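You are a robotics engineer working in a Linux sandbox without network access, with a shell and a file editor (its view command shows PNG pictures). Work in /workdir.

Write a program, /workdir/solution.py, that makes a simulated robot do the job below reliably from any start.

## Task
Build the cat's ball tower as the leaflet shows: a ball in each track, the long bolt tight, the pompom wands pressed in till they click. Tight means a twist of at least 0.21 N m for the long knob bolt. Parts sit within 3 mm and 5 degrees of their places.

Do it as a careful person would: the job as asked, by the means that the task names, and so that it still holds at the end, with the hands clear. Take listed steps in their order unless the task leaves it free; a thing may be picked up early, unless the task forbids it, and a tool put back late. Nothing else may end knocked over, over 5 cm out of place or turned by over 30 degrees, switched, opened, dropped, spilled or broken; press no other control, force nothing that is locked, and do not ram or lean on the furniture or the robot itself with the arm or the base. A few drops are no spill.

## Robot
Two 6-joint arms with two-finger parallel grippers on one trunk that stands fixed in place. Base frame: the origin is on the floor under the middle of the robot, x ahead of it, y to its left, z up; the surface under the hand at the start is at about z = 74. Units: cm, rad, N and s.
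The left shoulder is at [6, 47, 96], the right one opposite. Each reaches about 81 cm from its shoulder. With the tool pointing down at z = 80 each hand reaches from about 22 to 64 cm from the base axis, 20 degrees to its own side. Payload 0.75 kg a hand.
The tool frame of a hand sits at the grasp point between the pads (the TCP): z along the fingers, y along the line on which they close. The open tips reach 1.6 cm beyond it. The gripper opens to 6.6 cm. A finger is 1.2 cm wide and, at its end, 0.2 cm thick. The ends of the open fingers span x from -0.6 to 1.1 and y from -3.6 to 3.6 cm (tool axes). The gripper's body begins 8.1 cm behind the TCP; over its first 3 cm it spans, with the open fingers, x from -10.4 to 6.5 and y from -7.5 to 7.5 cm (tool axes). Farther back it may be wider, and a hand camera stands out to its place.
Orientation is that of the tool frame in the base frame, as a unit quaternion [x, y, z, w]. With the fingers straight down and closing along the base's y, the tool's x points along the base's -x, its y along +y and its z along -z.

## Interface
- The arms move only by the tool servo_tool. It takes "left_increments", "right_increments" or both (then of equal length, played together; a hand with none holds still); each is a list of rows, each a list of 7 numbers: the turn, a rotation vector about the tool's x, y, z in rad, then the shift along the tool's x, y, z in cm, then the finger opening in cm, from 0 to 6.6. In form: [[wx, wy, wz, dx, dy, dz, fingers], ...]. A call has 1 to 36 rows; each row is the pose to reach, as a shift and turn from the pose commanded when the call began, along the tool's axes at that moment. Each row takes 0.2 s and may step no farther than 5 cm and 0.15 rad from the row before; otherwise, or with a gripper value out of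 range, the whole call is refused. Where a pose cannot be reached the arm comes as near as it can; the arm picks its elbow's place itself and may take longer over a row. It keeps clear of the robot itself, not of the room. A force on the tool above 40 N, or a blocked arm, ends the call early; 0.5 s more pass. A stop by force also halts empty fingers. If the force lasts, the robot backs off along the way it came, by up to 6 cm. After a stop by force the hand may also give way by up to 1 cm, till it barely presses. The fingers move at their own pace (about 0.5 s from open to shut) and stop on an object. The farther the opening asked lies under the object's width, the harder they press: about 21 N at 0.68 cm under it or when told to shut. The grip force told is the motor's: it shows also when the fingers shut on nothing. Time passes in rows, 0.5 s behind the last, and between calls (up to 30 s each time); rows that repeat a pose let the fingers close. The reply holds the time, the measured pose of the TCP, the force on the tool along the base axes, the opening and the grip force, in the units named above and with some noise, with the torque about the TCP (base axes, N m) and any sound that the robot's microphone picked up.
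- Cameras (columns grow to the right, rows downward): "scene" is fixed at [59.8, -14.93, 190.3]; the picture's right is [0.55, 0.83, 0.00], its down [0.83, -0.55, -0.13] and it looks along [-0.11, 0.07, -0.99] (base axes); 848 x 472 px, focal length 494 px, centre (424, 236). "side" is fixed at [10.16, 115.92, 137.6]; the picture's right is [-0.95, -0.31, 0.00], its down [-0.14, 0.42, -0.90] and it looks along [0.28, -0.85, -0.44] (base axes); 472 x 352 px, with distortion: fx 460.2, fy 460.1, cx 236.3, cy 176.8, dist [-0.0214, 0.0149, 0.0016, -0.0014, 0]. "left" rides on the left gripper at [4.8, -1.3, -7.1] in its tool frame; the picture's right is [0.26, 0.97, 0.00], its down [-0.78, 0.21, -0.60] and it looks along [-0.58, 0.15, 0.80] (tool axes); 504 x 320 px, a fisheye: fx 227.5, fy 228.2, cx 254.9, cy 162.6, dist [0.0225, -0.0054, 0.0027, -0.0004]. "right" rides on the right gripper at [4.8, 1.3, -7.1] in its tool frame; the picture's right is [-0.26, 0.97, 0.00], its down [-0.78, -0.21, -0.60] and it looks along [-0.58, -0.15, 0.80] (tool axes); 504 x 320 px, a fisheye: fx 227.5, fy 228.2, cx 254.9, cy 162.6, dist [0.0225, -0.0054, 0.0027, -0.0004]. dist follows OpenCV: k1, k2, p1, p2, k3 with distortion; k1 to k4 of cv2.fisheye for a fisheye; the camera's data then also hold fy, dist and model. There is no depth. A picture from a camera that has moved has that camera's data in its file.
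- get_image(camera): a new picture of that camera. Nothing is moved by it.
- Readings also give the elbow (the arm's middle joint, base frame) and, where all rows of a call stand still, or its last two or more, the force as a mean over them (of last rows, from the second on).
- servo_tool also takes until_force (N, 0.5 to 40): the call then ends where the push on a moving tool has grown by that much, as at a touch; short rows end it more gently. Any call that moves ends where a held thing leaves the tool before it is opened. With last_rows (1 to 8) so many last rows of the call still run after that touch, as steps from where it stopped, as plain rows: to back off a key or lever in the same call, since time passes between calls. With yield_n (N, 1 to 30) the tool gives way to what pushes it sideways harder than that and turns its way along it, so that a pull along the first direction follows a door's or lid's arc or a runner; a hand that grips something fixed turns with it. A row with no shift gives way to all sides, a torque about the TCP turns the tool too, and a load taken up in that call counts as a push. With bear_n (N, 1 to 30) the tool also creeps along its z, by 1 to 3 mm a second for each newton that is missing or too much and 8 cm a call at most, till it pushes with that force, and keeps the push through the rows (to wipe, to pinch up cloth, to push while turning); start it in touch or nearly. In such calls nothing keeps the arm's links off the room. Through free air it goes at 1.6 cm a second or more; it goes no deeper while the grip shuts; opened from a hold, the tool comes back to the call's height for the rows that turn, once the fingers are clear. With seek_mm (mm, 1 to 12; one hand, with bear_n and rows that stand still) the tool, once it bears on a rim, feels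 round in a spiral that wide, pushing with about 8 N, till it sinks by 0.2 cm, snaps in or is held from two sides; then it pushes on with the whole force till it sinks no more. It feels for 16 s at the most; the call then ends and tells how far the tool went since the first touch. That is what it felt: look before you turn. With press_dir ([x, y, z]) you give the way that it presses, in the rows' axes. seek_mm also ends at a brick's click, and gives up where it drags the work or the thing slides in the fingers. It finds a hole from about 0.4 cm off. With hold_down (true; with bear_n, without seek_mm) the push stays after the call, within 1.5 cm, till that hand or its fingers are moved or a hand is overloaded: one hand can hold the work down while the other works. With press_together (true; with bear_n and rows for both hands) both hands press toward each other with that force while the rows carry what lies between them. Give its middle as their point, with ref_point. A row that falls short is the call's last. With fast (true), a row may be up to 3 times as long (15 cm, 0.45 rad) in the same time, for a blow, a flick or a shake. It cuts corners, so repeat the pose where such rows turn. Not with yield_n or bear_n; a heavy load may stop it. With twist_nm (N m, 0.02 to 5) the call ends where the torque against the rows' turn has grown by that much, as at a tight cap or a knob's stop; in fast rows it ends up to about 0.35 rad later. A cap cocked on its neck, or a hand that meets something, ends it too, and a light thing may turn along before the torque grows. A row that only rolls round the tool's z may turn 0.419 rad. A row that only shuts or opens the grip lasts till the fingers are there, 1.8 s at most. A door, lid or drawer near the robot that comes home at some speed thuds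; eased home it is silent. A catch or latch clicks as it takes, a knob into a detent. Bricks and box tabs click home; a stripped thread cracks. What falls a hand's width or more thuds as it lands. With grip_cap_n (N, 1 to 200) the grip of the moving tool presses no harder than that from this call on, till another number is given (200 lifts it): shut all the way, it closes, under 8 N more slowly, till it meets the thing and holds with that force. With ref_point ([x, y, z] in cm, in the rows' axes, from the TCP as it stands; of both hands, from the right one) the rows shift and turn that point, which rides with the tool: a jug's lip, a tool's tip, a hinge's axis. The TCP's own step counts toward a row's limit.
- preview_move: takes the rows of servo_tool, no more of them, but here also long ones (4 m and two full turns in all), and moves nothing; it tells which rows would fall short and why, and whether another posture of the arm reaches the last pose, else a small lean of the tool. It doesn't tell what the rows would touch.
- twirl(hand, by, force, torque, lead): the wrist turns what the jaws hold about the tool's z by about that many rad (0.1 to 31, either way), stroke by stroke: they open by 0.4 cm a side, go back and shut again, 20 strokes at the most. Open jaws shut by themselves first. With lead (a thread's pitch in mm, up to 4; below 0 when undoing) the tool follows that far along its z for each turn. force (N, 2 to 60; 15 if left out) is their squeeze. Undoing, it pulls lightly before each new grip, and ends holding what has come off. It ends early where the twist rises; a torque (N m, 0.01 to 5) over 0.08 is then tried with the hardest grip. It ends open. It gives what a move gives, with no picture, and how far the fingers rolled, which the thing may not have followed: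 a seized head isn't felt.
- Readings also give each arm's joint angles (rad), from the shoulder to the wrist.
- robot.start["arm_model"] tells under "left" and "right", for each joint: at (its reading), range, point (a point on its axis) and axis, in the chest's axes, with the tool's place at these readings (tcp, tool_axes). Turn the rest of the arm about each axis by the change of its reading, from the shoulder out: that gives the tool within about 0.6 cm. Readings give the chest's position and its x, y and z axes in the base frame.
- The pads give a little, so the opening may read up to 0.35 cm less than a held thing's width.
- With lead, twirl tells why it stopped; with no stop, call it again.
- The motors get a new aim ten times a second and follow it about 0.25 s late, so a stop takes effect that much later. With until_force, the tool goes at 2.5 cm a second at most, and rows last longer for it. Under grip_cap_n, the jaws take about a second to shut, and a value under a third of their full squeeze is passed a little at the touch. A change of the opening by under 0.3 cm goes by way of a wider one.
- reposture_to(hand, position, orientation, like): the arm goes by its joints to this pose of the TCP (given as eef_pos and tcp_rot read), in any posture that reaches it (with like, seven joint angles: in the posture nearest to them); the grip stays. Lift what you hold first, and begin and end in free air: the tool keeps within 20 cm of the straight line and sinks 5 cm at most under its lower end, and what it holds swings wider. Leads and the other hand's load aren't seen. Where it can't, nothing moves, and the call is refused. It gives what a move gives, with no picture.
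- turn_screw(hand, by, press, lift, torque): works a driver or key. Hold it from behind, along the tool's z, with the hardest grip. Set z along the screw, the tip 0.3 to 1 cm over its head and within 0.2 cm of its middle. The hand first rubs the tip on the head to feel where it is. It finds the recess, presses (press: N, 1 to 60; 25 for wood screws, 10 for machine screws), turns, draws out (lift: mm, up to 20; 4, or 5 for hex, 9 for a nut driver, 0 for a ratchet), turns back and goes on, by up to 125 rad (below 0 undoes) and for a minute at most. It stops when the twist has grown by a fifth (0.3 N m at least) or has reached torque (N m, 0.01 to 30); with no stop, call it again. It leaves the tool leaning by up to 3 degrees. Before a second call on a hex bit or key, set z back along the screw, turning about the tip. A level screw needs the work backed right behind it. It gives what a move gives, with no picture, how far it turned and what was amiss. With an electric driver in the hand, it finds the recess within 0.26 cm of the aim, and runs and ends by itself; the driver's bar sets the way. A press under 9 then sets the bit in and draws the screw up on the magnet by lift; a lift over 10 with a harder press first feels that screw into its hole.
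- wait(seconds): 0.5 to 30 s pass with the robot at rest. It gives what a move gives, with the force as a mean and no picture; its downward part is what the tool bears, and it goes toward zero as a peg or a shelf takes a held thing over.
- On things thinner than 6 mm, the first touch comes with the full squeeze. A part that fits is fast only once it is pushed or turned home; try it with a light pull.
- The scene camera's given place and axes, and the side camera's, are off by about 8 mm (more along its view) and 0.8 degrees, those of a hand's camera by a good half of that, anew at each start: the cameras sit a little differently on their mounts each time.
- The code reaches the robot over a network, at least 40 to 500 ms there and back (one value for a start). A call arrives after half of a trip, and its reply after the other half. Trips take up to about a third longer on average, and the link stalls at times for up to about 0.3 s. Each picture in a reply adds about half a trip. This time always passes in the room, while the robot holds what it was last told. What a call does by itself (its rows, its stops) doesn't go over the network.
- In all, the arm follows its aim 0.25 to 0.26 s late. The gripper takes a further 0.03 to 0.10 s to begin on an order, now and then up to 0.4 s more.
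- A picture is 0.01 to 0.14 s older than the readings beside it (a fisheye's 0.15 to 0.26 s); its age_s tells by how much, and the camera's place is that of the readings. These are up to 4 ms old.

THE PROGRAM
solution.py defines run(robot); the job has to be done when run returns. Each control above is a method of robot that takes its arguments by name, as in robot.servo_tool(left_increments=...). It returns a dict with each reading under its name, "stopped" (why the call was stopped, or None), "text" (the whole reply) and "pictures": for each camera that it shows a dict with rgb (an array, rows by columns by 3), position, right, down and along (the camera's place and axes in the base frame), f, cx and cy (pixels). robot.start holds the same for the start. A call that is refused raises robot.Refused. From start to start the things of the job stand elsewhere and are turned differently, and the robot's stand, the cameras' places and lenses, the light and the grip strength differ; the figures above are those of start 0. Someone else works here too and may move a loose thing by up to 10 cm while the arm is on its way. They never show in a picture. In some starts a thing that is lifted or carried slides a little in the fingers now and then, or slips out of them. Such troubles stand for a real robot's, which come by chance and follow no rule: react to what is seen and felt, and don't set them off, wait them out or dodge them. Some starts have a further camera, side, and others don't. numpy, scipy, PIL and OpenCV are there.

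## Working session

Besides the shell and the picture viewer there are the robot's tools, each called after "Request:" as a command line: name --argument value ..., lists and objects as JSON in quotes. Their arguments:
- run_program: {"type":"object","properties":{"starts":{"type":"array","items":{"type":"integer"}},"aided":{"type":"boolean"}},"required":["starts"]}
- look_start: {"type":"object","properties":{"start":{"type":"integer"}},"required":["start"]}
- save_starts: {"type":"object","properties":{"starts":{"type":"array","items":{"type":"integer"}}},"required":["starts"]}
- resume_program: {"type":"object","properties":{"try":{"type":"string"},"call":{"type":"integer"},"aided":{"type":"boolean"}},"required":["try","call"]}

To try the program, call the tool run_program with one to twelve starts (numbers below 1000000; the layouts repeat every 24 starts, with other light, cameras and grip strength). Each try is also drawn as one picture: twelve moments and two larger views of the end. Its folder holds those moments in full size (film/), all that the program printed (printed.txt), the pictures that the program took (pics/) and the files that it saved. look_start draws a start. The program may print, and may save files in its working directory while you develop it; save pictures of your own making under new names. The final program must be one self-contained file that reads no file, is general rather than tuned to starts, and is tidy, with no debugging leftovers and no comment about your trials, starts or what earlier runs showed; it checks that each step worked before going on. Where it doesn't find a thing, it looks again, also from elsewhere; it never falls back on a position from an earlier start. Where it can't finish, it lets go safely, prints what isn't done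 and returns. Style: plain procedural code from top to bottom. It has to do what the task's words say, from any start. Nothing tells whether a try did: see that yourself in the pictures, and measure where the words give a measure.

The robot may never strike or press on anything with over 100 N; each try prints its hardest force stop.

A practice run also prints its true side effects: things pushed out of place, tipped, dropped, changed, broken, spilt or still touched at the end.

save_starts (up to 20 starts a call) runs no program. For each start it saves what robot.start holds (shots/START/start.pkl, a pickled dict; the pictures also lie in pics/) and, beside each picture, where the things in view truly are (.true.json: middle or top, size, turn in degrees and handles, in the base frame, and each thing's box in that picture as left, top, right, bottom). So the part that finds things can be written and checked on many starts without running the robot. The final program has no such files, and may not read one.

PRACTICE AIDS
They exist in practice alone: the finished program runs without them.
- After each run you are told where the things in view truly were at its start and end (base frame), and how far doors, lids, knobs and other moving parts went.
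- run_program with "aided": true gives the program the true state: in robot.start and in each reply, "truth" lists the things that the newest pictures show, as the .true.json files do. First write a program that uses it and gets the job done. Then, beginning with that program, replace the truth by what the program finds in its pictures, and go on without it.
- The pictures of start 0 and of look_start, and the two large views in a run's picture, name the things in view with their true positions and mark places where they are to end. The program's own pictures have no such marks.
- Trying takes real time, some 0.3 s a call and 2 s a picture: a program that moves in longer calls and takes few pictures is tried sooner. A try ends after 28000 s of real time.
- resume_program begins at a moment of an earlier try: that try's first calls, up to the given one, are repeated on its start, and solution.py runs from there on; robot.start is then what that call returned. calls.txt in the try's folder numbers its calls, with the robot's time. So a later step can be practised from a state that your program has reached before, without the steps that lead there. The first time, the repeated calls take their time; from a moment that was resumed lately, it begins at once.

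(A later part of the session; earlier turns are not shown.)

```bash
cd /workdir && cat src/k_main.py src/y_dev.py src/x5.py src/x6.py tools/dev.py tools/fake.py tools/ed.py tools/build.sh tools/tr.sh tools/show.py
```

```text
# ---------------------------------------------------------------- the job

def farthest_first(points):
    tower = WORLD["tower"]
    shoulder = ARMS[nearest_hand(tower[:3, 3])]["shoulder"]
    return sorted(points, key=lambda point: -length(apply(tower, point) - shoulder))


def leaflet_steps():
    """The parts in the leaflet's order, each with its place."""
    steps = []
    for floor, (below, above) in enumerate(zip(DISCS, DISCS[1:])):
        top = 5.0 * floor
        steps += [("post", pose(hole + (top + 1.5) * UP)) for hole in farthest_first(hole_places(below))]
        steps.append(("ball", pose([(HUB[below] + SHAPES[below][0][0] - RIM) / 2, 0, top - GROOVE + BALL])))
        steps.append((above, pose((top + 3.0 - SHAPES[above][0][1]) * UP)))
    roof = steps[-1][1][2, 3]
    steps.append(("bolt", pose((roof + 2.2) * UP)))
    return steps + [("wand", pose(hole + (roof + 1.2) * UP)) for hole in farthest_first(hole_places("roof"))]


def fit_part(robot, kind, place):
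    """Gets one part into its place, unless the last one that left the fingers has come to sit there."""
    action = fit_disc_on_posts if kind in DISCS else {"ball": fit_ball, "bolt": fit_bolt}.get(kind, fit_peg)
    there = WORLD["brought"] and not any(arm["load"] for arm in ARMS.values()) and in_place(robot, kind, place)
    WORLD["brought"] = False
    if not there and not action(robot, kind, place):
        raise Trouble(f"the {kind} does not sit in its place")
    WORLD["brought"] = False
    add_to_tower(kind, place)


def back_off(robot):
    """Gets both hands out of whatever they are near."""
    for hand in sorted(HANDS, key=lambda hand: ARMS[hand]["load"] is not None):
        arm, load = ARMS[hand], ARMS[hand]["load"]
        if not load and arm["opening"] < arm["gap"] + 0.1 and arm["gap"] < 6:
            fingers(robot, hand, arm["gap"] + 0.8, grip_cap_n=200)
        if room_for(hand, arm["tool"][None], arm["gap"], load=load)[0] > 3:
            continue
        goal = drawn_back(arm["tool"], 4)
        if load:
            foot, top = underside(load["kind"], arm["tool"] @ load["grip"]), top_disc()["T"][:3, 3]
            goal = raised(arm["tool"], max(4, (top[2] + 5 - foot[2]) * (length((foot - top)[:2]) < 4)))
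        glide(robot, hand, goal, 1.5)


def keep_trying(robot, action, *details):
    """Does one step, beginning anew with a fresh look at the table after each mishap."""
    for attempt in range(7):
        try:
            if attempt:
                back_off(robot)
            if things("built"):
                survey(robot)
            for hand in HANDS:
                if ARMS[hand]["load"] and attempt % 2 == 0:
                    set_down(robot, hand)
                    survey(robot)
            return action(robot, *details)
        except Trouble as trouble:
            note("TROUBLE", trouble)  # dev
            DEV["troubles"].append(str(trouble))  # dev
            if len(DEV["troubles"]) > DEV["patience"]: raise  # dev
            last = trouble
    raise last


import pickle, time, traceback, sys
np.set_printoptions(precision=2, suppress=True, linewidth=220)
DEV = {"n": 0, "t": 0.0, "calls": 0, "troubles": [], "patience": 5}


def note(*a):
    with open("log.txt", "a") as f:
        print("[%d %.0fs]" % (DEV["calls"], DEV["t"]), *[round(float(x), 2) if isinstance(x, (float, np.floating)) else x for x in a], file=f)


def keep_look(cam, hand):
    DEV["n"] += 1
    cam["n"], cam["T0"] = DEV["n"], cam["T"]
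    d = {k: v for k, v in cam.items() if k not in ("rgb", "free", "cues")}
    d.update(hand=hand, png=cv2.imencode(".png", DEV["raw"][..., ::-1])[1], call=DEV["calls"])
    if hand in ARMS:
        d.update(tool=ARMS[hand]["tool"], gap=ARMS[hand]["gap"])
    with open("looks.pkl", "ab") as f:
        pickle.dump(d, f)
    note("look", DEV["n"], hand)


def keep_fit(cam, kind, T, quality, prior=None, quiet=False):
    with open("fits.pkl", "ab") as f:
        back = cam["T0"] @ inverse(cam["T"])
        pickle.dump((cam.get("n"), kind, back @ T, quality, None if prior is None else back @ prior, [(t["kind"], t["place"]) for t in things("built")] if kind == "tower" else None), f)
    if not quiet: note("  fit", kind, "q", quality, T[:3, 3], "axis", T[:3, 2], "" if prior is None else step_to(prior, T) * [1, 1, 1, 57, 57, 57])


def keep_state(tag, *extra):
    with open("states.pkl", "ab") as f:
        pickle.dump((DEV["calls"], DEV["t"], tag, ARMS, {k: v for k, v in globals().get("WORLD", {}).items() if k != "view"}, extra), f)
    note("STATE", tag)


class Spy:
    def __init__(self, robot):
        self.r = robot
        self.start = robot.start
        self.Refused = robot.Refused
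        self.truth = robot.start.get("truth")

    def __getattr__(self, name):
        def call(**k):
            r = getattr(self.r, name)(**k)
            DEV["calls"] += 1
            DEV["t"] = r.get("time_s", DEV["t"])
            if r.get("truth"):
                self.truth = DEV["truth"] = r["truth"]
            if name == "get_image":
                DEV["raw"] = np.asarray(r["pictures"][k["camera"]]["rgb"])
            else:
                with open("moves.pkl", "ab") as f:
                    pickle.dump((DEV["calls"], name, k, {h: ARMS[h].get("command") for h in HANDS}, {a: b for a, b in r.items() if a not in ("pictures", "text")}), f)
            plain = ("eef_pos", "tcp_rot", "contact_force", "wrist_torque", "finger_gap", "grasp_force", "joint angles", "elbow", "mean force", "z of")
            extra = {a: b for a, b in r.items() if b is not None and not a.endswith(plain) and not a.startswith(("chest", "stopped in", "stops so")) and a not in ("text", "truth", "pictures", "time_s", "taken")}
            if extra:
                note("  !!", name, extra)
            return r
        return call


def true_things(name):
    return [t for t in DEV["truth"] if name in t["name"]]


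def note_part(hand, tag="part"):
    X = part_now(hand)
    kind = ARMS[hand]["load"]["kind"]
    extra = ""
    if DEV.get("truth") and tag == "part" and kind in DISCS:
        name = {"wide": "wide", "narrow": "narrow", "roof": "roof"}[kind]
        a, b = true_things(name), true_things("base")
        if a and b:
            R = WORLD["tower"][:3, :3]
            extra = ("TRUE", R.T @ (np.array(a[0]["centre"]) - b[0]["centre"]), "yaw", wrap(a[0]["yaw"] - b[0]["yaw"], 120), "tilt", a[0]["tilt"], "base", b[0]["centre"])
    note("  ", tag, kind, "foot", apply(X, SHAPES[kind][0][1] * UP), "axis", X[:2, 2] * 57.3, "yaw", wrap(bearing(X[:3, 0]) / DEG, 120), "F", ARMS[hand]["force"], *extra)


def run(robot):
    robot=Spy(robot);DEV['truth']=robot.truth;set_up_arms(robot);done=0
    key=int(round(abs(robot.start['left_eef_pos'][0])*100));quick=QUICK(key)
    DEV.update(cap=(200,14)[key//2%2],push=(3,7)[key//4%2],twist=.25,strokes=40);note('key',key,quick,DEV['cap'],DEV['push'])
    try:
        keep_trying(robot,find_base)
        keep_trying(robot,find_holder)
        steps=leaflet_steps()
        if quick: steps=[('wide',pose(2.*UP)),('roof',pose(4.2*UP))]+[(k,raised(p,-11)) for k,p in steps[-3:]]+steps[-4:-3]
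        for i,(kind,place) in enumerate(steps):
            keep_state(i);keep_trying(robot,fit_part,kind,place)
            if kind=='bolt': keep_state('tighten');keep_trying(robot,tighten_bolt,place)
            done+=1
        for h in HANDS: park(robot,h)
    except Exception as e: note(traceback.format_exc());print(repr(e)[:100])
    keep_state('end');print('done',done,len(DEV['troubles']))
DEV["patience"]=6
def QUICK(key): return key in KEYS
KEYS= [3642, 3237, 3434, 2888, 3477, 3621]

from scipy.optimize import nnls
def inch2(robot, hand, goal, point, play, share, stride, rows):
    arm = ARMS[hand]
    band = share * friction(hand, joints(hand, arm["tool"]))[1]
    play = play * band
    out=[]
    for _ in range(12):
        q = joints(hand, arm["tool"])
        miss = step_to(arm["tool"] @ pose(point), goal @ pose(point))
        out.append(miss.copy())
        if miss[2] > -0.03: break
        miss[2] = max(miss[2], -stride)
        J = jacobian_at(hand, q)
        J[:3] += np.cross(J[3:].T, arm["tool"][:3, :3] @ point).T
        weight = np.array([30, 30, 12, 15, 15, 40])
        lash = np.r_[band - play, band + play] / np.r_[band, band]
        cost = np.tile([150, 60, 100, 40, 40, 20], 2) * (1 + 1.5 * lash)
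        x = nnls(np.vstack([np.hstack([J, -J]) * weight[:, None], np.diag(cost)]), np.r_[miss * weight, np.zeros(12)])[0]
        step = x[:6] - x[6:]
        lead = step + (np.sign(step) * band - play) * (np.abs(step) > 0.0006)
        send(robot, hand, [tool_pose(hand, joints(hand, arm["command"]) + lead)] * rows)
        play = np.clip(play + lead, -band, band)
    return out
def run(robot):
    robot=Spy(robot);set_up_arms(robot)
    rng=np.random.default_rng(int(abs(robot.start['left_eef_pos'][0])*100));res=[]
    WORLD.update(things=[],middle=np.array([50,-10,77.]));park(robot,'left');h='right'
    for k in range(4): robot.wait(seconds=.5)
    for trial in range(18):
        if trial%6==0:
            az=rng.uniform(20,45)*DEG;p=ARMS[h]['shoulder']+rng.uniform(45,62)*level(az);p[2]=rng.uniform(87,93)
            R=aim(az+rng.uniform(-.5,.5),rng.uniform(20,40)*DEG);travel(robot,h,pinching(p+5*UP,R))
        goal=pinching(p,R)
        glide(robot,h,raised(goal,4));q0=joints(h,ARMS[h]['tool'])
        glide(robot,h,shifted(goal,[*rng.normal(0,.12,2),.7]),1.5)
        play=np.clip((joints(h,ARMS[h]['tool'])-q0)/.003,-1,1)
        share,stride,rows=rng.choice([.4,.7,1.]),rng.choice([.1,.2]),rng.choice([1,2])
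        c0=DEV['calls'];o=inch2(robot,h,goal,PINCH+[0,0,3],play,share,stride,rows);res.append((share,stride,rows,c0,o))
        if trial%6==0:
            send(robot,h,[ARMS[h]['command']]);send(robot,h,[ARMS[h]['command']]);take_readings(robot.wait(seconds=2))
    pickle.dump(res,open('res.pkl','wb'))
import sys; sys.path.insert(0,'/workdir/tools')
import pickle,glob,os,json,time
for f in sorted(glob.glob('/workdir/src/[a-w]_*.py')): exec(compile(open(f).read(),f,'exec'))
from mont import mont
np.set_printoptions(precision=2,suppress=True,linewidth=200)
def draw(cam,items,s=1.0,mask=True,text=None):
    im=np.clip(cam['rgb'][...,::-1],0,255).astype(np.uint8).copy()
    if mask:
        e=cv2.morphologyEx((cam['free']>.5).astype(np.uint8),cv2.MORPH_GRADIENT,np.ones((2,2),np.uint8))>0; im[e]=(255,80,0)
    im=cv2.resize(im,None,fx=s,fy=s,interpolation=cv2.INTER_CUBIC)
    for T,model in items:
        for e in edges_for(cam,T,model):
            for u in project(cam,apply(T,e[0])):
                if np.abs(u).max()<3000: cv2.circle(im,tuple(np.round((u+.5)*s-.5).astype(int)),int(s>1.9),(255,0,255) if e[3] in('white','teal','bright') else (0,255,0),-1)
    if text: cv2.putText(im,text,(3,im.shape[0]-6),0,.45,(255,255,255),1)
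    return im
def unpickle(f):
    out=[]
    if not os.path.exists(f): return out
    with open(f,'rb') as F:
        while True:
            try: out.append(pickle.load(F))
            except Exception: return out
def rundir(r): return r if os.path.isdir(r) else sorted(glob.glob('/workdir/runs/'+r.replace('_','_start')))[0]
def recam(d):
    raw=cv2.imdecode(d['png'],1);cam=dict(d,raw=raw,rgb=cv2.GaussianBlur(raw[...,::-1].astype(np.float32),(0,0),.6),cues={})
    cam['free']=np.ones(raw.shape[:2],np.float32)
    if 'tool' in d: cover_fingers(cam,d['tool'],d['gap'])
    return cam
def looks(r): return {d['n']:d for d in unpickle(rundir(r)+'/looks.pkl')}
ARMS['left']['shoulder']=np.array([6.01,46.99,96.01]);ARMS['right']['shoulder']=np.array([6.01,-47.01,96.01])
def note(*a,**k): pass
keep_fit=keep_look=note_part=note
def set_built(b):
    WORLD['things']=[];WORLD['tower']=np.eye(4)
    for k,p in b: add_to_tower(k,p)
def frames(r):
    """per look: (n, look dict, list of fits, log text after it)"""
    import re
    L=looks(r);F=unpickle(rundir(r)+'/fits.pkl');parts=re.split(r'\] look (\d+) ',open(rundir(r)+'/log.txt').read());txt=dict(zip(map(int,parts[1::2]),parts[2::2]))
    return [(n,L[n],[f[1:] for f in F if f[0]==n],txt.get(n,'')) for n in L]
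"""crude kinematic stand-in for logic tests: python3 tools/fake.py START [solution file]"""
import sys,os,importlib.util
sys.path.insert(0,'/workdir/tools')
from dev import *
from truth import truth
class Refused(Exception): pass
COL={'base':(30,130,125),'wide':(225,125,30),'narrow':(215,180,50),'roof':(40,160,150)}
class Fake:
    Refused=Refused
    def __init__(s,n):
        s.start=d=pickle.load(open(f'/workdir/shots/{n}/start.pkl','rb'));take_readings(d);s.t=0;s.pics=0;s.calls=0
        s.cmd={h:ARMS[h]['tool'].copy() for h in HANDS};s.q={h:joints(h,s.cmd[h]) for h in HANDS};s.gap={h:6.6 for h in HANDS};s.hold={h:None for h in HANDS}
        s.things=[];rng=np.random.default_rng(n)
        for t in truth(n):
            k=[k for k in ('base','wide','narrow','roof','post','cat ball') if k in t['name']]
            if not k: continue
            k=k[0].replace('cat ','');c=np.array(t['centre']);R=rot_z((t['yaw']+90)*DEG)
            if k in DISCS: c[2]=t['foot_top_z'][0]-SHAPES[k][0][1]
            if k=='post' and t['tilt']>45: R=R@rot_y(np.pi/2)
            if all(length(o['T'][:3,3]-c)>.5 for o in s.things): s.things.append({'kind':k,'T':pose(c,R)})
        s.b=b=s.things[0]['T'][:3,3];area=np.array([b[0]-25,b[0]+18.5,b[1]-62,b[1]+58]);cam=camera(d['pictures']['scene'])
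        for h in HANDS: cover_arm(cam,h,.5)
        off=b-spot(cam,'base',around(b,5),TABLE)[0][1][:3,3];off[2]=0
        for k in('bolt','wand'): s.things+=[{'kind':k,'T':shifted(T,off)} for sc,T in spot(cam,k,area)[:COUNTS[k]] if sc>.45]
        for k,c in COUNTS.items():
            while sum(t['kind']==k for t in s.things)<c:
                p=b*[1,1,0]+[rng.uniform(-21,-8),rng.uniform(-45,-10) if k=='wand' else rng.uniform(10,45),TABLE-SHAPES[k][0][1]]
                if min(distance_to(t['kind'],t['T'],np.array([[*p,0]])) for t in s.things)>4: s.things.append({'kind':k,'T':pose(p)})
        s.things.append({'kind':'tube','T':pose([b[0]+11.3,b[1]-18.3,82.9])})
        s.meta={k:dict(v) for k,v in d['pictures'].items()};s.turned=0
        for h in HANDS: d['pictures'][h]=s.render(h)
    def tool(s,h): return tool_pose(h,s.q[h])
    def render(s,name):
        p=dict(s.meta[name])
        if name in HANDS:
            T=s.tool(name)@nominal_mount(name);p.update(position=T[:3,3],right=T[:3,0],down=T[:3,1],along=T[:3,2])
        cam=camera(p);im=np.zeros(p['rgb'].shape,np.uint8);im[:]=(170,125,85);eye=cam['T'][:3,3]
        def fill(P,c):
            P=P[unit(P-eye)@cam['T'][:3,2]>-.1]
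            if len(P)>2: cv2.fillConvexPoly(im,cv2.convexHull(np.round(np.clip(project(cam,P),-2000,2000)*16).astype(np.int32)),c,cv2.LINE_8,4)
        def ring(T,c,r): return apply(T,circle(np.array(c,float),r,64,'',0)[0])
        def cyl(T,r,z0,z1,c):
            Z=np.linspace(z0,z1,2+int((z1-z0)/1.5))
            for a,b in zip(Z,Z[1:]): fill(np.vstack([ring(T,a*UP,r),ring(T,b*UP,r)]),c)
        if name=='scene': fill(s.b*[1,1,0]+np.array([[19.5,-20,74],[19.5,20,74],[28,20,100],[28,-20,100]]),(235,235,235))
        for t in sorted(s.things,key=lambda t:(round(t['T'][2,3]+(3 if t['kind']=='ball' else 0)*.4),-length(t['T'][:3,3]-eye))):
            k,T=t['kind'],t['T'];S=SHAPES[k]
            if k in DISCS:
                c=np.array(COL[k]);cyl(T,*S[0],(c*.8).tolist());top=1.4*(k=='roof')
                fill(ring(T,top*UP,HUB.get(k,1.5)),(c*1.1).tolist());fill(ring(T,top*UP,.38),(20,20,20))
                for hp in hole_places(k): fill(ring(T,hp,.51),(20,20,20))
            elif k=='ball': fill(sphere_edge(T[:3,3],BALL,eye,'')[0],(220,40,30))
            elif k=='tube': cyl(T,*S[0],(220,185,130));fill(ring(T,0*UP,.4),(50,40,30))
            elif k=='bolt': cyl(T,*S[0],(170,170,170));cyl(T,*S[1],(25,25,25))
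            else:
                for c in S[:3]: cyl(T,*c,(235,232,225))
                if k=='wand': fill(sphere_edge(apply(T,POMPOM_HEIGHT*UP),POMPOM,eye,'')[0],(240,130,170))
        for h in HANDS:
            for side in(-1,1):
                rings=[[(x,side*(s.gap[h]/2+y),z) for x in(x0,x1) for y in(y0,y1)] for z,x0,x1,y0,y1 in FINGER]
                for a,b in zip(rings,rings[1:]): fill(apply(s.tool(h),a+b),(30,30,32))
        p['rgb']=im;return p
    def reply(s,stopped=None,text=''):
        s.calls+=1;r={'stopped':stopped,'text':text,'time_s':s.t}
        for h in HANDS:
            T=s.tool(h);r.update({h+'_eef_pos':T[:3,3],h+'_tcp_rot':Rotation.from_matrix(T[:3,:3]).as_quat(),h+'_finger_gap':s.gap[h],h+'_contact_force':[0,0,0],h+'_wrist_torque':[0,0,0],h+'_grasp_force':0})
        return r
    def get_image(s,camera): s.pics+=1;s.t+=.5;return {'pictures':{camera:s.render(camera)},'text':'','stopped':None}
    def wait(s,seconds): s.t+=seconds;return s.reply()
    def servo_tool(s,**k):
        text='';stopped=None
        for h in HANDS:
            rows=k.get(h+'_increments')
            if not rows: continue
            assert len(rows)<=36
            T0=s.cmd[h];last=np.zeros(7)
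            for r in np.array(rows):
                assert length(r[3:6]-last[3:6])<=5 and length(rotvec(rot(r[:3])@rot(last[:3]).T))<=.15 and 0<=r[6]<=6.6,(r,last)
                last=r;s.cmd[h]=T0@pose(r[3:6],rot(r[:3]));m,b=friction(h,s.q[h]);c=joints(h,s.cmd[h])-m;q0=s.q[h];s.q[h]=np.clip(s.q[h],c-b,c+b);s.t+=.2
                if s.hold[h] and s.hold[h][0]['kind'] not in('ball','bolt'):
                    t,g,_=s.hold[h];P=s.tool(h)@g
                    if length((P[:3,3]-s.b)[:2])<9:
                        floor=max(o['T'][2,3] for o in s.things if o is not t and o['kind'] in DISCS and length((o['T'][:3,3]-s.b)[:2])<3)+{'post':1.5,'wand':1.2,'roof':5.2}.get(t['kind'],5)-3*(t['kind'] in DISCS and not any(o['kind']=='post' and length((o['T'][:3,3]-s.b)[:2])<4 for o in s.things))
                        z0=(tool_pose(h,q0)@g)[2,3]
                        if P[2,3]<floor and P[2,3]<z0: s.q[h]=q0+(s.q[h]-q0)*np.clip((z0-floor)/(z0-P[2,3]),0,1)
                T=s.tool(h);held=s.hold[h]
                if held and r[6]>s.gap[h]:
                    s.hold[h]=None;t=held[0]
                    if t['kind']=='wand': pass
                    if t['kind']=='bolt' and t['T'][2,2]>.95 and not any(s.hold.values()): t['T']=pose(s.b+18.2*UP)
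                    held=None
                if held:
                    if held[2]:
                        s.turned+=abs(rotvec(T@held[1]@inverse(held[0]['T']))[2])
                    held[0]['T']=T@held[1]
                    if held[2] and s.turned>12 and 'twist_nm' in k: stopped='twist';break
                    if held[0]['kind']=='wand' and 'until_force' in k: text='a click'
                else:
                    if r[6]<.05:
                        P=np.array([[*apply(T,PINCH),0]]);d,i=min((distance_to(t['kind'],t['T'],P),i) for i,t in enumerate(s.things));t=s.things[i]
                        if d<.35:
                            knob=t['kind']=='bolt' and length(P[0,:3]-t['T'][:3,3])<1.5
                            s.hold[h]=(t,inverse(T)@t['T'],knob);s.gap[h]=(3 if knob else WIDTHS[t['kind']])-.12;continue
                    s.gap[h]=r[6]
        s.t+=.8;return s.reply(stopped,text)
if __name__=='__main__':
    n=int(sys.argv[1]);f=Fake(n);d=f'/tmp/fake/{n}';os.makedirs(d,exist_ok=True);os.system(f'rm -f {d}/*')
    spec=importlib.util.spec_from_file_location('sol',sys.argv[2] if len(sys.argv)>2 else '/workdir/solution.py');S=importlib.util.module_from_spec(spec);spec.loader.exec_module(S)
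    os.chdir(d);t0=time.process_time();S.run(f);print(n,'sim %.0fs pics %d calls %d cpu %.0fs'%(f.t,f.pics,f.calls,time.process_time()-t0))
"""helpers: sub(file, old, new), redo(file, name, text) replaces a top-level function, cut(file, name)"""
import re,glob
def path(f): return glob.glob('/workdir/src/'+f+'*.py')[0]
def sub(f,a,b):
    p=path(f);s=open(p).read();assert s.count(a)==1,(f,a,s.count(a));open(p,'w').write(s.replace(a,b))
def redo(f,name,text):
    p=path(f);s=open(p).read();m=re.search(r'^def %s\(.*?(?=^\S|\Z)'%name,s,re.S|re.M);assert m,name
    open(p,'w').write(s[:m.start()]+(text.strip('\n')+'\n\n\n' if text else '')+s[m.end():])
def cut(f,name): redo(f,name,'')
cd /workdir; cat src/[a-w]_*.py src/y_dev.py $1 > solution.py; python3 -c "import solution"
for d in "$@"; do echo "== $d $(grep STATE $d/log.txt | tail -2 | paste -sd' ')"; grep -h "TROUBLE\|Error\|set down" $d/log.txt | cut -c1-120; done
"""python3 tools/show.py cols scale run:n,n,n [run:n ...]  -> v/a.png with the fits drawn (scale<0: no overlay); crop with run:n@x,y,w,h"""
from dev import *
cols,sc=int(sys.argv[1]),float(sys.argv[2]);ims=[]
def set_built(b):
    WORLD['things']=[];WORLD['tower']=np.eye(4)
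    for k,p in b: add_to_tower(k,p)
for a in sys.argv[3:]:
    r,ns=a.split(':');ns,*crop=ns.split('@');L=looks(r);F=unpickle(rundir(r)+'/fits.pkl')
    for n in eval('['+ns+']'):
        cam=recam(L[n]);items=[]
        for m,kind,T,q,prior,built in F:
            if m==n and T is not None and sc>0:
                if kind=='tower': set_built(built);items.append((T,tower_outline))
                else: items.append((T,part_model(kind)))
        s=abs(sc);im=draw(cam,items,s,mask=False)
        if crop: x,y,w,h=[int(v*s) for v in eval(crop[0])];im=np.ascontiguousarray(im[y:y+h,x:x+w])
        cv2.putText(im,f'{r}:{n}',(3,im.shape[0]-6),0,.45,(255,255,255),1);ims.append(im)
cv2.imwrite('/workdir/v/a.png',mont(ims,cols))
```

View /workdir/start0/pics/000_scene.png

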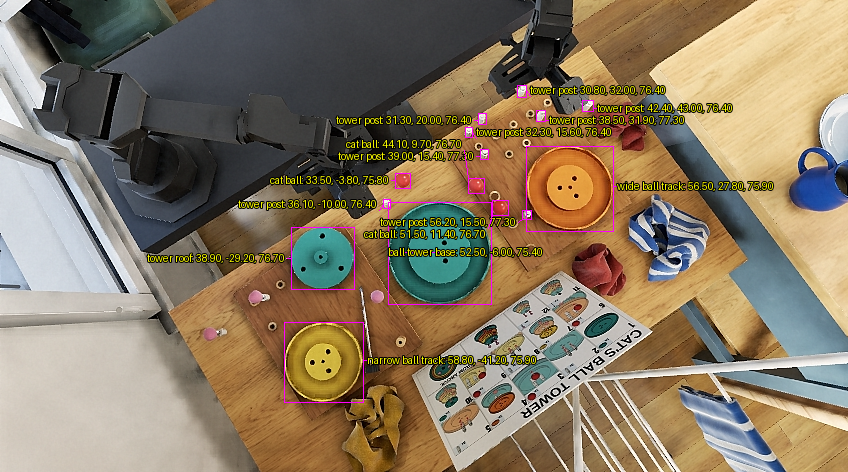

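View /workdir/start0/pics/000_side.png

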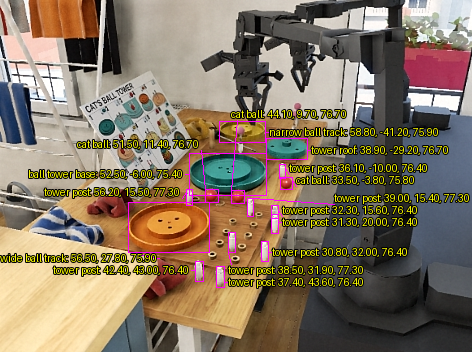

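```bash
cd /workdir && ls runs runs/011_start2* | head -70; sh tools/tr.sh runs/011_*; cat tools/truth.py
```

```text
runs:
003_start0
004_start0
004_start10
004_start6
005_start0
005_start1
005_start10
005_start18
006_start0
006_start10
007_start10
008_start4
009_start0
009_start1
009_start10
009_start12
009_start18
009_start3
009_start4
009_start6
010_start0
010_start1
010_start10
010_start3
010_start4
010_start6
011_start0
011_start1
011_start11
011_start13
011_start16
011_start2
011_start21
011_start3
011_start4
011_start5
011_start8
011_start9

runs/011_start2:
calls.txt
film
film.png
fits.pkl
log.txt
looks.pkl
moves.pkl
pics
printed.txt
solution.py
states.pkl

runs/011_start21:
calls.txt
film
film.png
fits.pkl
log.txt
looks.pkl
moves.pkl
pics
printed.txt
solution.py
states.pkl
== runs/011_start0 [15 35s] STATE 0 [91 166s] STATE end
[58 88s] TROUBLE the wide does not sit in its place
[66 107s] TROUBLE the wide is not where it was seen
[71 119s] TROUBLE the wide is not where it was seen
[76 131s] TROUBLE the wide is not where it was seen
[81 143s] TROUBLE the wide is not where it was seen
[86 155s] TROUBLE the wide is not where it was seen
[91 166s] TROUBLE the wide is not where it was seen
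== runs/011_start1 [196 338s] STATE 4 [461 685s] STATE end
[89 169s] TROUBLE the arm was stopped on its way
[351 511s] TROUBLE the wand does not go into its place
[434 609s] TROUBLE the tower is not where it was
[436 614s] set down wand 0.49
[444 636s] TROUBLE the tower is not where it was
[451 654s] TROUBLE the wand is not where it was seen
[455 666s] TROUBLE the wand is not where it was seen
[461 685s] TROUBLE the wand is not where it was seen
== runs/011_start11 [42 105s] STATE end
[6 15s] TROUBLE the base's holes are not to be seen
[12 30s] TROUBLE the base's holes are not to be seen
[18 45s] TROUBLE the base's holes are not to be seen
[24 59s] TROUBLE the base's holes are not to be seen
[30 74s] TROUBLE the base's holes are not to be seen
[36 90s] TROUBLE the base's holes are not to be seen
[42 105s] TROUBLE the base's holes are not to be seen
== runs/011_start13 [310 460s] STATE 8 [470 727s] STATE end
[331 499s] TROUBLE the ball does not sit in its place
[352 532s] TROUBLE the ball does not sit in its place
[357 541s] TROUBLE the ball is not where it was seen
[386 589s] TROUBLE no ball is to be seen
[414 635s] TROUBLE no ball is to be seen
[442 681s] TROUBLE no ball is to be seen
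[470 727s] TROUBLE no ball is to be seen
== runs/011_start16 [280 418s] STATE 5 [384 623s] STATE end
[284 430s] TROUBLE the bolt is not where it was seen
[289 446s] TROUBLE the arm was stopped on its way
[300 470s] TROUBLE the arm was stopped on its way
[317 502s] TROUBLE no hand can get at a bolt
[332 529s] TROUBLE no hand can get at a bolt
[360 579s] TROUBLE no bolt is to be seen
[384 623s] TROUBLE no hand can get at a bolt
== runs/011_start2 [341 634s] STATE tighten [372 694s] STATE end
[249 443s] TROUBLE the bolt is not to be seen over the tower
[279 509s] TROUBLE the bolt is not to be seen over the tower
[283 524s] set down bolt 0.8
[332 616s] TROUBLE the bolt does not sit in its place
[346 645s] TROUBLE the bolt's knob is not to be seen
[353 658s] TROUBLE the bolt's knob is not to be seen
[362 675s] TROUBLE the bolt's knob is not to be seen
[372 694s] TROUBLE the bolt's knob is not to be seen
== runs/011_start21 [572 796s] STATE 9 [730 950s] STATE end
[105 149s] TROUBLE the arm was stopped on its way
[483 654s] TROUBLE the ball does not sit in its place
[502 679s] TROUBLE the tower is not where it was
[506 686s] set down ball 0.22
[529 725s] TROUBLE the tower is not where it was
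[537 740s] TROUBLE the tower is not where it was
[541 746s] set down ball 0.22
[568 794s] TROUBLE the ball does not sit in its place
[730 950s] TROUBLE the narrow is not to be seen over the tower
== runs/011_start3 [336 512s] STATE 8 [371 570s] STATE end
[357 549s] TROUBLE the ball does not sit in its place
[361 552s] TROUBLE no hand can get at a ball
[364 558s] TROUBLE no hand can get at a ball
[366 562s] TROUBLE no hand can get at a ball
[368 566s] TROUBLE no hand can get at a ball
[370 570s] TROUBLE no hand can get at a ball
[371 570s] TROUBLE no hand can get at a ball
== runs/011_start4 [129 190s] STATE 2 [271 426s] STATE end
[86 138s] TROUBLE a part slipped out of the fingers
[185 267s] TROUBLE the wand does not sit in its place
[204 297s] TROUBLE the tower is not where it was
[206 302s] set down wand 2.09
[250 368s] TROUBLE the tower is not where it was
[255 384s] TROUBLE the tower is not where it was
[257 389s] set down wand 1.64
[265 412s] TROUBLE the tower is not where it was
[271 426s] TROUBLE the wand is not where it was seen
== runs/011_start5 [328 473s] STATE 8 [488 741s] STATE end
[348 509s] TROUBLE the ball does not sit in its place
[370 545s] TROUBLE the ball does not sit in its place
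[376 555s] TROUBLE the ball is not where it was seen
[404 601s] TROUBLE no ball is to be seen
[432 648s] TROUBLE no ball is to be seen
[460 694s] TROUBLE no ball is to be seen
[488 741s] TROUBLE no ball is to be seen
== runs/011_start8 [535 891s] STATE 11 [553 944s] STATE end
[229 384s] TROUBLE the fingers do not get to the post
[405 671s] TROUBLE the ball does not sit in its place
[428 711s] TROUBLE the ball does not sit in its place
[484 802s] TROUBLE the arm was stopped on its way
[495 824s] TROUBLE the post has gone from under the hand
[543 916s] TROUBLE the post has gone from under the hand
[553 944s] TROUBLE the arm was stopped on its way
== runs/011_start9 [463 804s] STATE 9 [573 994s] STATE end
[34 77s] TROUBLE the fingers do not get to the post
[202 379s] TROUBLE the wide has gone from under the hand
[408 701s] TROUBLE the ball does not sit in its place
[432 739s] TROUBLE the tower is not where it was
[435 746s] set down ball 0.34
[526 888s] TROUBLE the tower is not where it was
[541 922s] TROUBLE the tower is not where it was
[545 933s] set down narrow 3.5
[573 994s] TROUBLE the tower is not where it was
import json,glob,pickle,numpy as np
def truth(s):
    out=[]
    for f in sorted(glob.glob(f'/workdir/shots/{s}/pics/*.true.json')):
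        for t in json.load(open(f))['things']:
            if not any(o['name']==t['name'] and o['centre']==t['centre'] for o in out): out.append(t)
    return out
if __name__=='__main__':
  for s in range(24):
    T=truth(s)
    d=pickle.load(open(f'shots/{s}/start.pkl','rb'))
    p=d['pictures']
    print(s,list(p),p['scene']['position'],p['scene']['f'],p['scene']['rgb'].shape[:2],p['scene'].get('model'),p['left']['f'],p['left']['rgb'].shape[:2],p['left'].get('model'),d['chest position'])
    print('   ',' | '.join(f"{t['name'].split()[0] if 'track' in t['name'] else t['name'].split()[-1]} {t['centre'][0]},{t['centre'][1]},{t['foot_top_z'][0]} y{t['yaw']:.0f} t{t['tilt']}" for t in T if t['name'] not in('tower post','cat ball')))
```

```bash
cd /workdir && cat > tools/lg.sh <<'E'
# sh tools/lg.sh 011_start21 from to
awk -v a=$2 -v b=$3 '{n=substr($1,2)+0; if (n>=a && n<=b) print}' /workdir/runs/$1/log.txt | cut -c1-${4:-200}
E
sh tools/lg.sh 011_start21 99 107 260; echo; sh tools/lg.sh 011_start8 220 229; echo; sh tools/lg.sh 011_start9 25 34
```

```text
[99 144s] trim [-0.26  0.07 -0.13  0.17  0.27  0.24]
[100 144s] look 32 left
[100 144s]   fit post q 0.83 [31.46  5.44 74.71] axis [-0.34 -0.94 -0.03] [ 0.2  -0.26 -0.28 -0.06  0.02  0.59]
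[102 147s] trim [-0.27  0.06 -0.71  0.35  0.45 -0.46]
[103 148s] trim [-0.33  0.12 -0.67  0.31  0.71 -0.39]
[104 148s] trim [-0.34  0.12 -0.67  0.31  0.71 -0.39]
[105 149s]   !! servo_tool {'stopped': 'stopped in row 1 (left hand): the force on the tool passed its limit at 40 N (the readings are from after the stop); the commanded pose is now the measured one'}
[105 149s] TROUBLE the arm was stopped on its way
[107 152s] route left 0 -0.4

[220 373s] trim [ 0.71  1.22  0.96  0.2  -0.59  0.59]
[221 374s] trim [ 0.22  0.52 -0.51 -1.38  2.15  1.54]
[222 375s] trim [-0.11  0.01 -0.28 -2.93  2.65  2.11]
[223 375s] look 70 right
[223 375s]   fit post q 0.49 [48.51  5.11 92.28] axis [-0.73  0.29 -0.62] [0.19 0.8  0.47 0.11 1.04 6.87]
[225 380s] trim [ 2.81  2.83 -0.06  0.24  0.97  1.25]
[226 381s] trim [ 2.36  2.51 -0.19 -0.06  4.02  1.35]
[227 382s] trim [ 1.78  1.85 -0.53 -1.98  6.87  1.83]
[228 383s] trim [ 1.78  1.15  0.51 -3.63  4.73  3.1 ]
[229 384s] TROUBLE the fingers do not get to the post

[25 66s] trim [-0.25 -0.35 -0.95 -0.68  1.   -0.18]
[26 67s] trim [-0.2  -0.27 -0.95 -0.53  0.74 -0.01]
[28 68s] look 11 right
[28 68s]   fit post q 0.63 [59.31 -8.37 74.53] axis [ 0.47 -0.88  0.04] [ 0.32  0.11 -0.05  0.68  0.36 -3.21]
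[30 73s] trim [-0.33 -0.36 -0.81 -0.67  0.88 -0.03]
[31 74s] trim [-0.31 -0.32 -0.78 -0.57  0.8   0.06]
[32 75s] trim [-0.23 -0.31 -0.77 -0.7   0.81 -0.21]
[33 76s] trim [-0.19 -0.27 -0.75 -0.34  0.5  -0.3 ]
[34 77s] TROUBLE the fingers do not get to the post
```

```bash
cd /workdir && sh tools/lg.sh 011_start21 86 99 200; echo; sh tools/lg.sh 011_start9 14 24;echo; sh tools/lg.sh 011_start8 205 220; python3 tools/show.py 3 1 011_21:30,31,32 011_9:9,10,11 011_8:68,69,70
```

```text
[87 124s] lower 0.3/9.1 0.3/8.8 0.4/7.5 0.5/6.7 0.4/4.5 0.4/4.0 0.4/3.3 1.8/3.8 1.0/2.7 0.7/2.3 0.3/1.9 0.2/0.4 0.3/-0.2
[88 124s] look 27 right
[88 124s]   fit post q 0.67 [ 51.03 -13.36  78.97] axis [-0.12 -0.03  0.99] [-0.11 -0.02  0.13  1.51 -7.09 -0.04]
[88 124s]   grip [-0.01  0.18  0.54] [-0.29  0.01 -0.96]
[88 124s]   fit tower q 0.87 [ 52.54 -15.29  76.91] axis [ 0. -0.  1.] [ 0.04 -0.02 -0.05  0.02  0.09 -0.4 ]
[88 124s]   tilt right [2.5  1.55 0.03]
[88 124s]    part post foot [-1.07  2.08 -0.27] axis [-7.26 -0.97] yaw 30.4 F [ 0.6 -1.   3.3]
[88 124s] threaded post 0
[89 126s]    pushed post foot [-1.04  2.11 -0.7 ] axis [-7.57 -0.96] yaw 30.71 F [ 0.1 -0.1 12.8]
[91 127s] look 28 right
[91 127s]   fit post q 0.77 [ 51.18 -13.31  78.41] axis [0.05 0.01 1.  ] [ 0.15  0.04 -0.16 -2.16  9.94 -0.01]
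[91 127s]   grip [ 0.01 -0.07  0.72] [-0.45 -0.01 -0.89]
[91 127s]   fit tower q 0.89 [ 52.53 -15.32  76.94] axis [ 0. -0.  1.] [-0.01 -0.03  0.03  0.13  0.09 -1.02]
[91 127s]   tilt right [2.36 1.46 0.03]
[91 127s]    part post foot [-1.35  2.07 -0.88] axis [2.68 0.34] yaw 31.61 F [-2.9 -2.9 -2.6]
[94 131s] look 29 right
[94 131s]   fit tower q 0.93 [ 52.52 -15.18  76.97] axis [-0.  0.  1.] [-0.02  0.14  0.02 -0.13 -0.18  1.59]
[94 131s]   tilt right [2.49 1.64 0.03]
[94 131s]   fit post q 0.8 [-1.22  2.12  1.55] axis [-0.01 -0.    1.  ] [-0.02  0.04  0.05  0.27 -0.73 -0.02]
[94 131s]   fit post q 0.81 [-1.37  2.11  1.71] axis [-0.04 -0.01  1.  ] [-0.17  0.03 -0.69  0.37 -2.04 -0.19]
[94 131s] seat post [-0.17  0.03  0.21] 0.04 0.83 0.81
[94 131s] STATE 2
[94 131s] route right 0 -0.4
[96 135s] look 30 scene
[96 135s]   fit tower q 0.93 [ 52.24 -15.04  76.72] axis [0. 0. 1.] 
[96 135s] survey {'base': [], 'wide': [74], 'narrow': [88], 'roof': [91], 'ball': [90, 86, 80], 'wand': [92, 91, 85], 'bolt': [74], 'post': [93, 93, 93, 92, 90, 85, 85]} 0
[96 135s] pick post left [30.6   5.04 75.29] 5.9 lean 90.0 z 1.05 lying
[96 135s] route left 0 -5.31
[98 141s] look 31 left
[98 141s]   fit post q 0.83 [31.26  5.7  74.98] axis [-0.35 -0.93 -0.03] [-0.08 -0.09 -0.31  1.48 -0.58  3.45]
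[98 141s]   fit post q 0.83 [31.26  5.7  74.98] axis [-0.35 -0.93 -0.03] [ 0.67  0.66 -0.31  1.48 -0.58  3.45]
[99 144s] trim [-0.26  0.07 -0.13  0.17  0.27  0.24]

[15 41s] look 7 right
[15 41s]   fit tube q 0.82 [ 63.1  -39.08  83.36] axis [ 0. -0.  1.] [-0.92  1.12  0.46  0.16  0.25 -0.  ]
[15 41s] STATE 0
[15 41s] route right 0 -5.69
[17 46s] look 8 scene
[17 46s]   fit tower q 0.75 [ 52.85 -21.95  77.  ] axis [0. 0. 1.] 
[17 46s] survey {'base': [], 'wide': [65], 'narrow': [84], 'roof': [90], 'ball': [90, 87, 76], 'wand': [88, 85, 80], 'bolt': [85], 'post': [93, 93, 93, 93, 91, 91, 88, 86, 74]} 0
[17 46s] pick post right [59.54 -9.79 75.25] -9.48 lean 90.0 z 1.05 lying
[17 46s] route right 0 -2.36
[19 57s] look 9 right
[19 57s]   fit post q 0.6 [59.16 -8.47 74.97] axis [-0.53  0.85 -0.03] [ 0.37  0.06 -0.28 -1.58 -0.97  0.6 ]
[19 57s]   fit post q 0.6 [59.16 -8.47 74.97] axis [-0.53  0.85 -0.03] [-0.38  1.31 -0.28 -1.58 -0.97  0.6 ]
[19 57s]   fit post q 0.61 [59.16 -8.44 74.94] axis [ 0.52 -0.85  0.05] [-0.01  0.01  0.01 -1.86 -1.2  -0.94]
[20 60s] trim [-0.33  0.02 -0.2   0.3  -0.01  0.15]
[21 60s] look 10 right
[21 60s]   fit post q 0.62 [58.99 -8.48 74.57] axis [ 0.52 -0.85  0.05] [-0.17 -0.04 -0.36 -0.27 -0.16  0.16]
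[23 64s] trim [-0.36 -0.45 -0.99 -1.1   1.17 -0.01]
[24 65s] trim [-0.31 -0.43 -0.98 -1.05  1.02 -0.04]

[205 346s] trim [-0.2   0.2  -0.17  0.22  0.15  0.03]
[206 347s] trim [ 0.12 -0.13  0.2  -0.64 -0.47 -0.18]
[207 348s] trim [ 0.05 -0.    0.22 -0.81 -0.32 -0.09]
[210 352s] gap post 1.42
[212 354s] look 66 left
[212 354s]   fit post q 0.86 [34.48  0.04 79.54] axis [-0.12  0.99  0.02] [ 0.02 -0.15  0.02 -0.16 -0.01 -0.21]
[212 354s]   grip [-0.2  -0.    1.16] [1.   0.   0.02]
[212 354s] meeting 6.34 [48.56  3.29 92.17]
[212 354s] route left 0 -0.81
[214 360s] look 67 left
[214 360s]   fit post q 0.82 [48.46  3.31 92.14] axis [-0.58  0.49 -0.65] [ 0.02 -0.02 -0.03 -1.49 -1.82 -0.03]
[214 360s]   grip [-0.12 -0.01  1.16] [1.   0.   0.06]
[214 360s] route right 119 1.87
[216 365s] look 68 right
[216 365s]   fit post q 0.72 [47.94  4.22 91.73] axis [-0.64  0.43 -0.64] [-0.52  0.91 -0.41 -1.21  1.32  4.77]
[217 368s] trim [-0.05 -0.19 -0.16 -0.44  0.14  0.08]
[218 368s] look 69 right
[218 368s]   fit post q 0.76 [48.32  4.3  91.8 ] axis [-0.68  0.38 -0.63] [0.38 0.08 0.08 0.13 0.74 4.62]
[220 373s] trim [ 0.71  1.22  0.96  0.2  -0.59  0.59]
```

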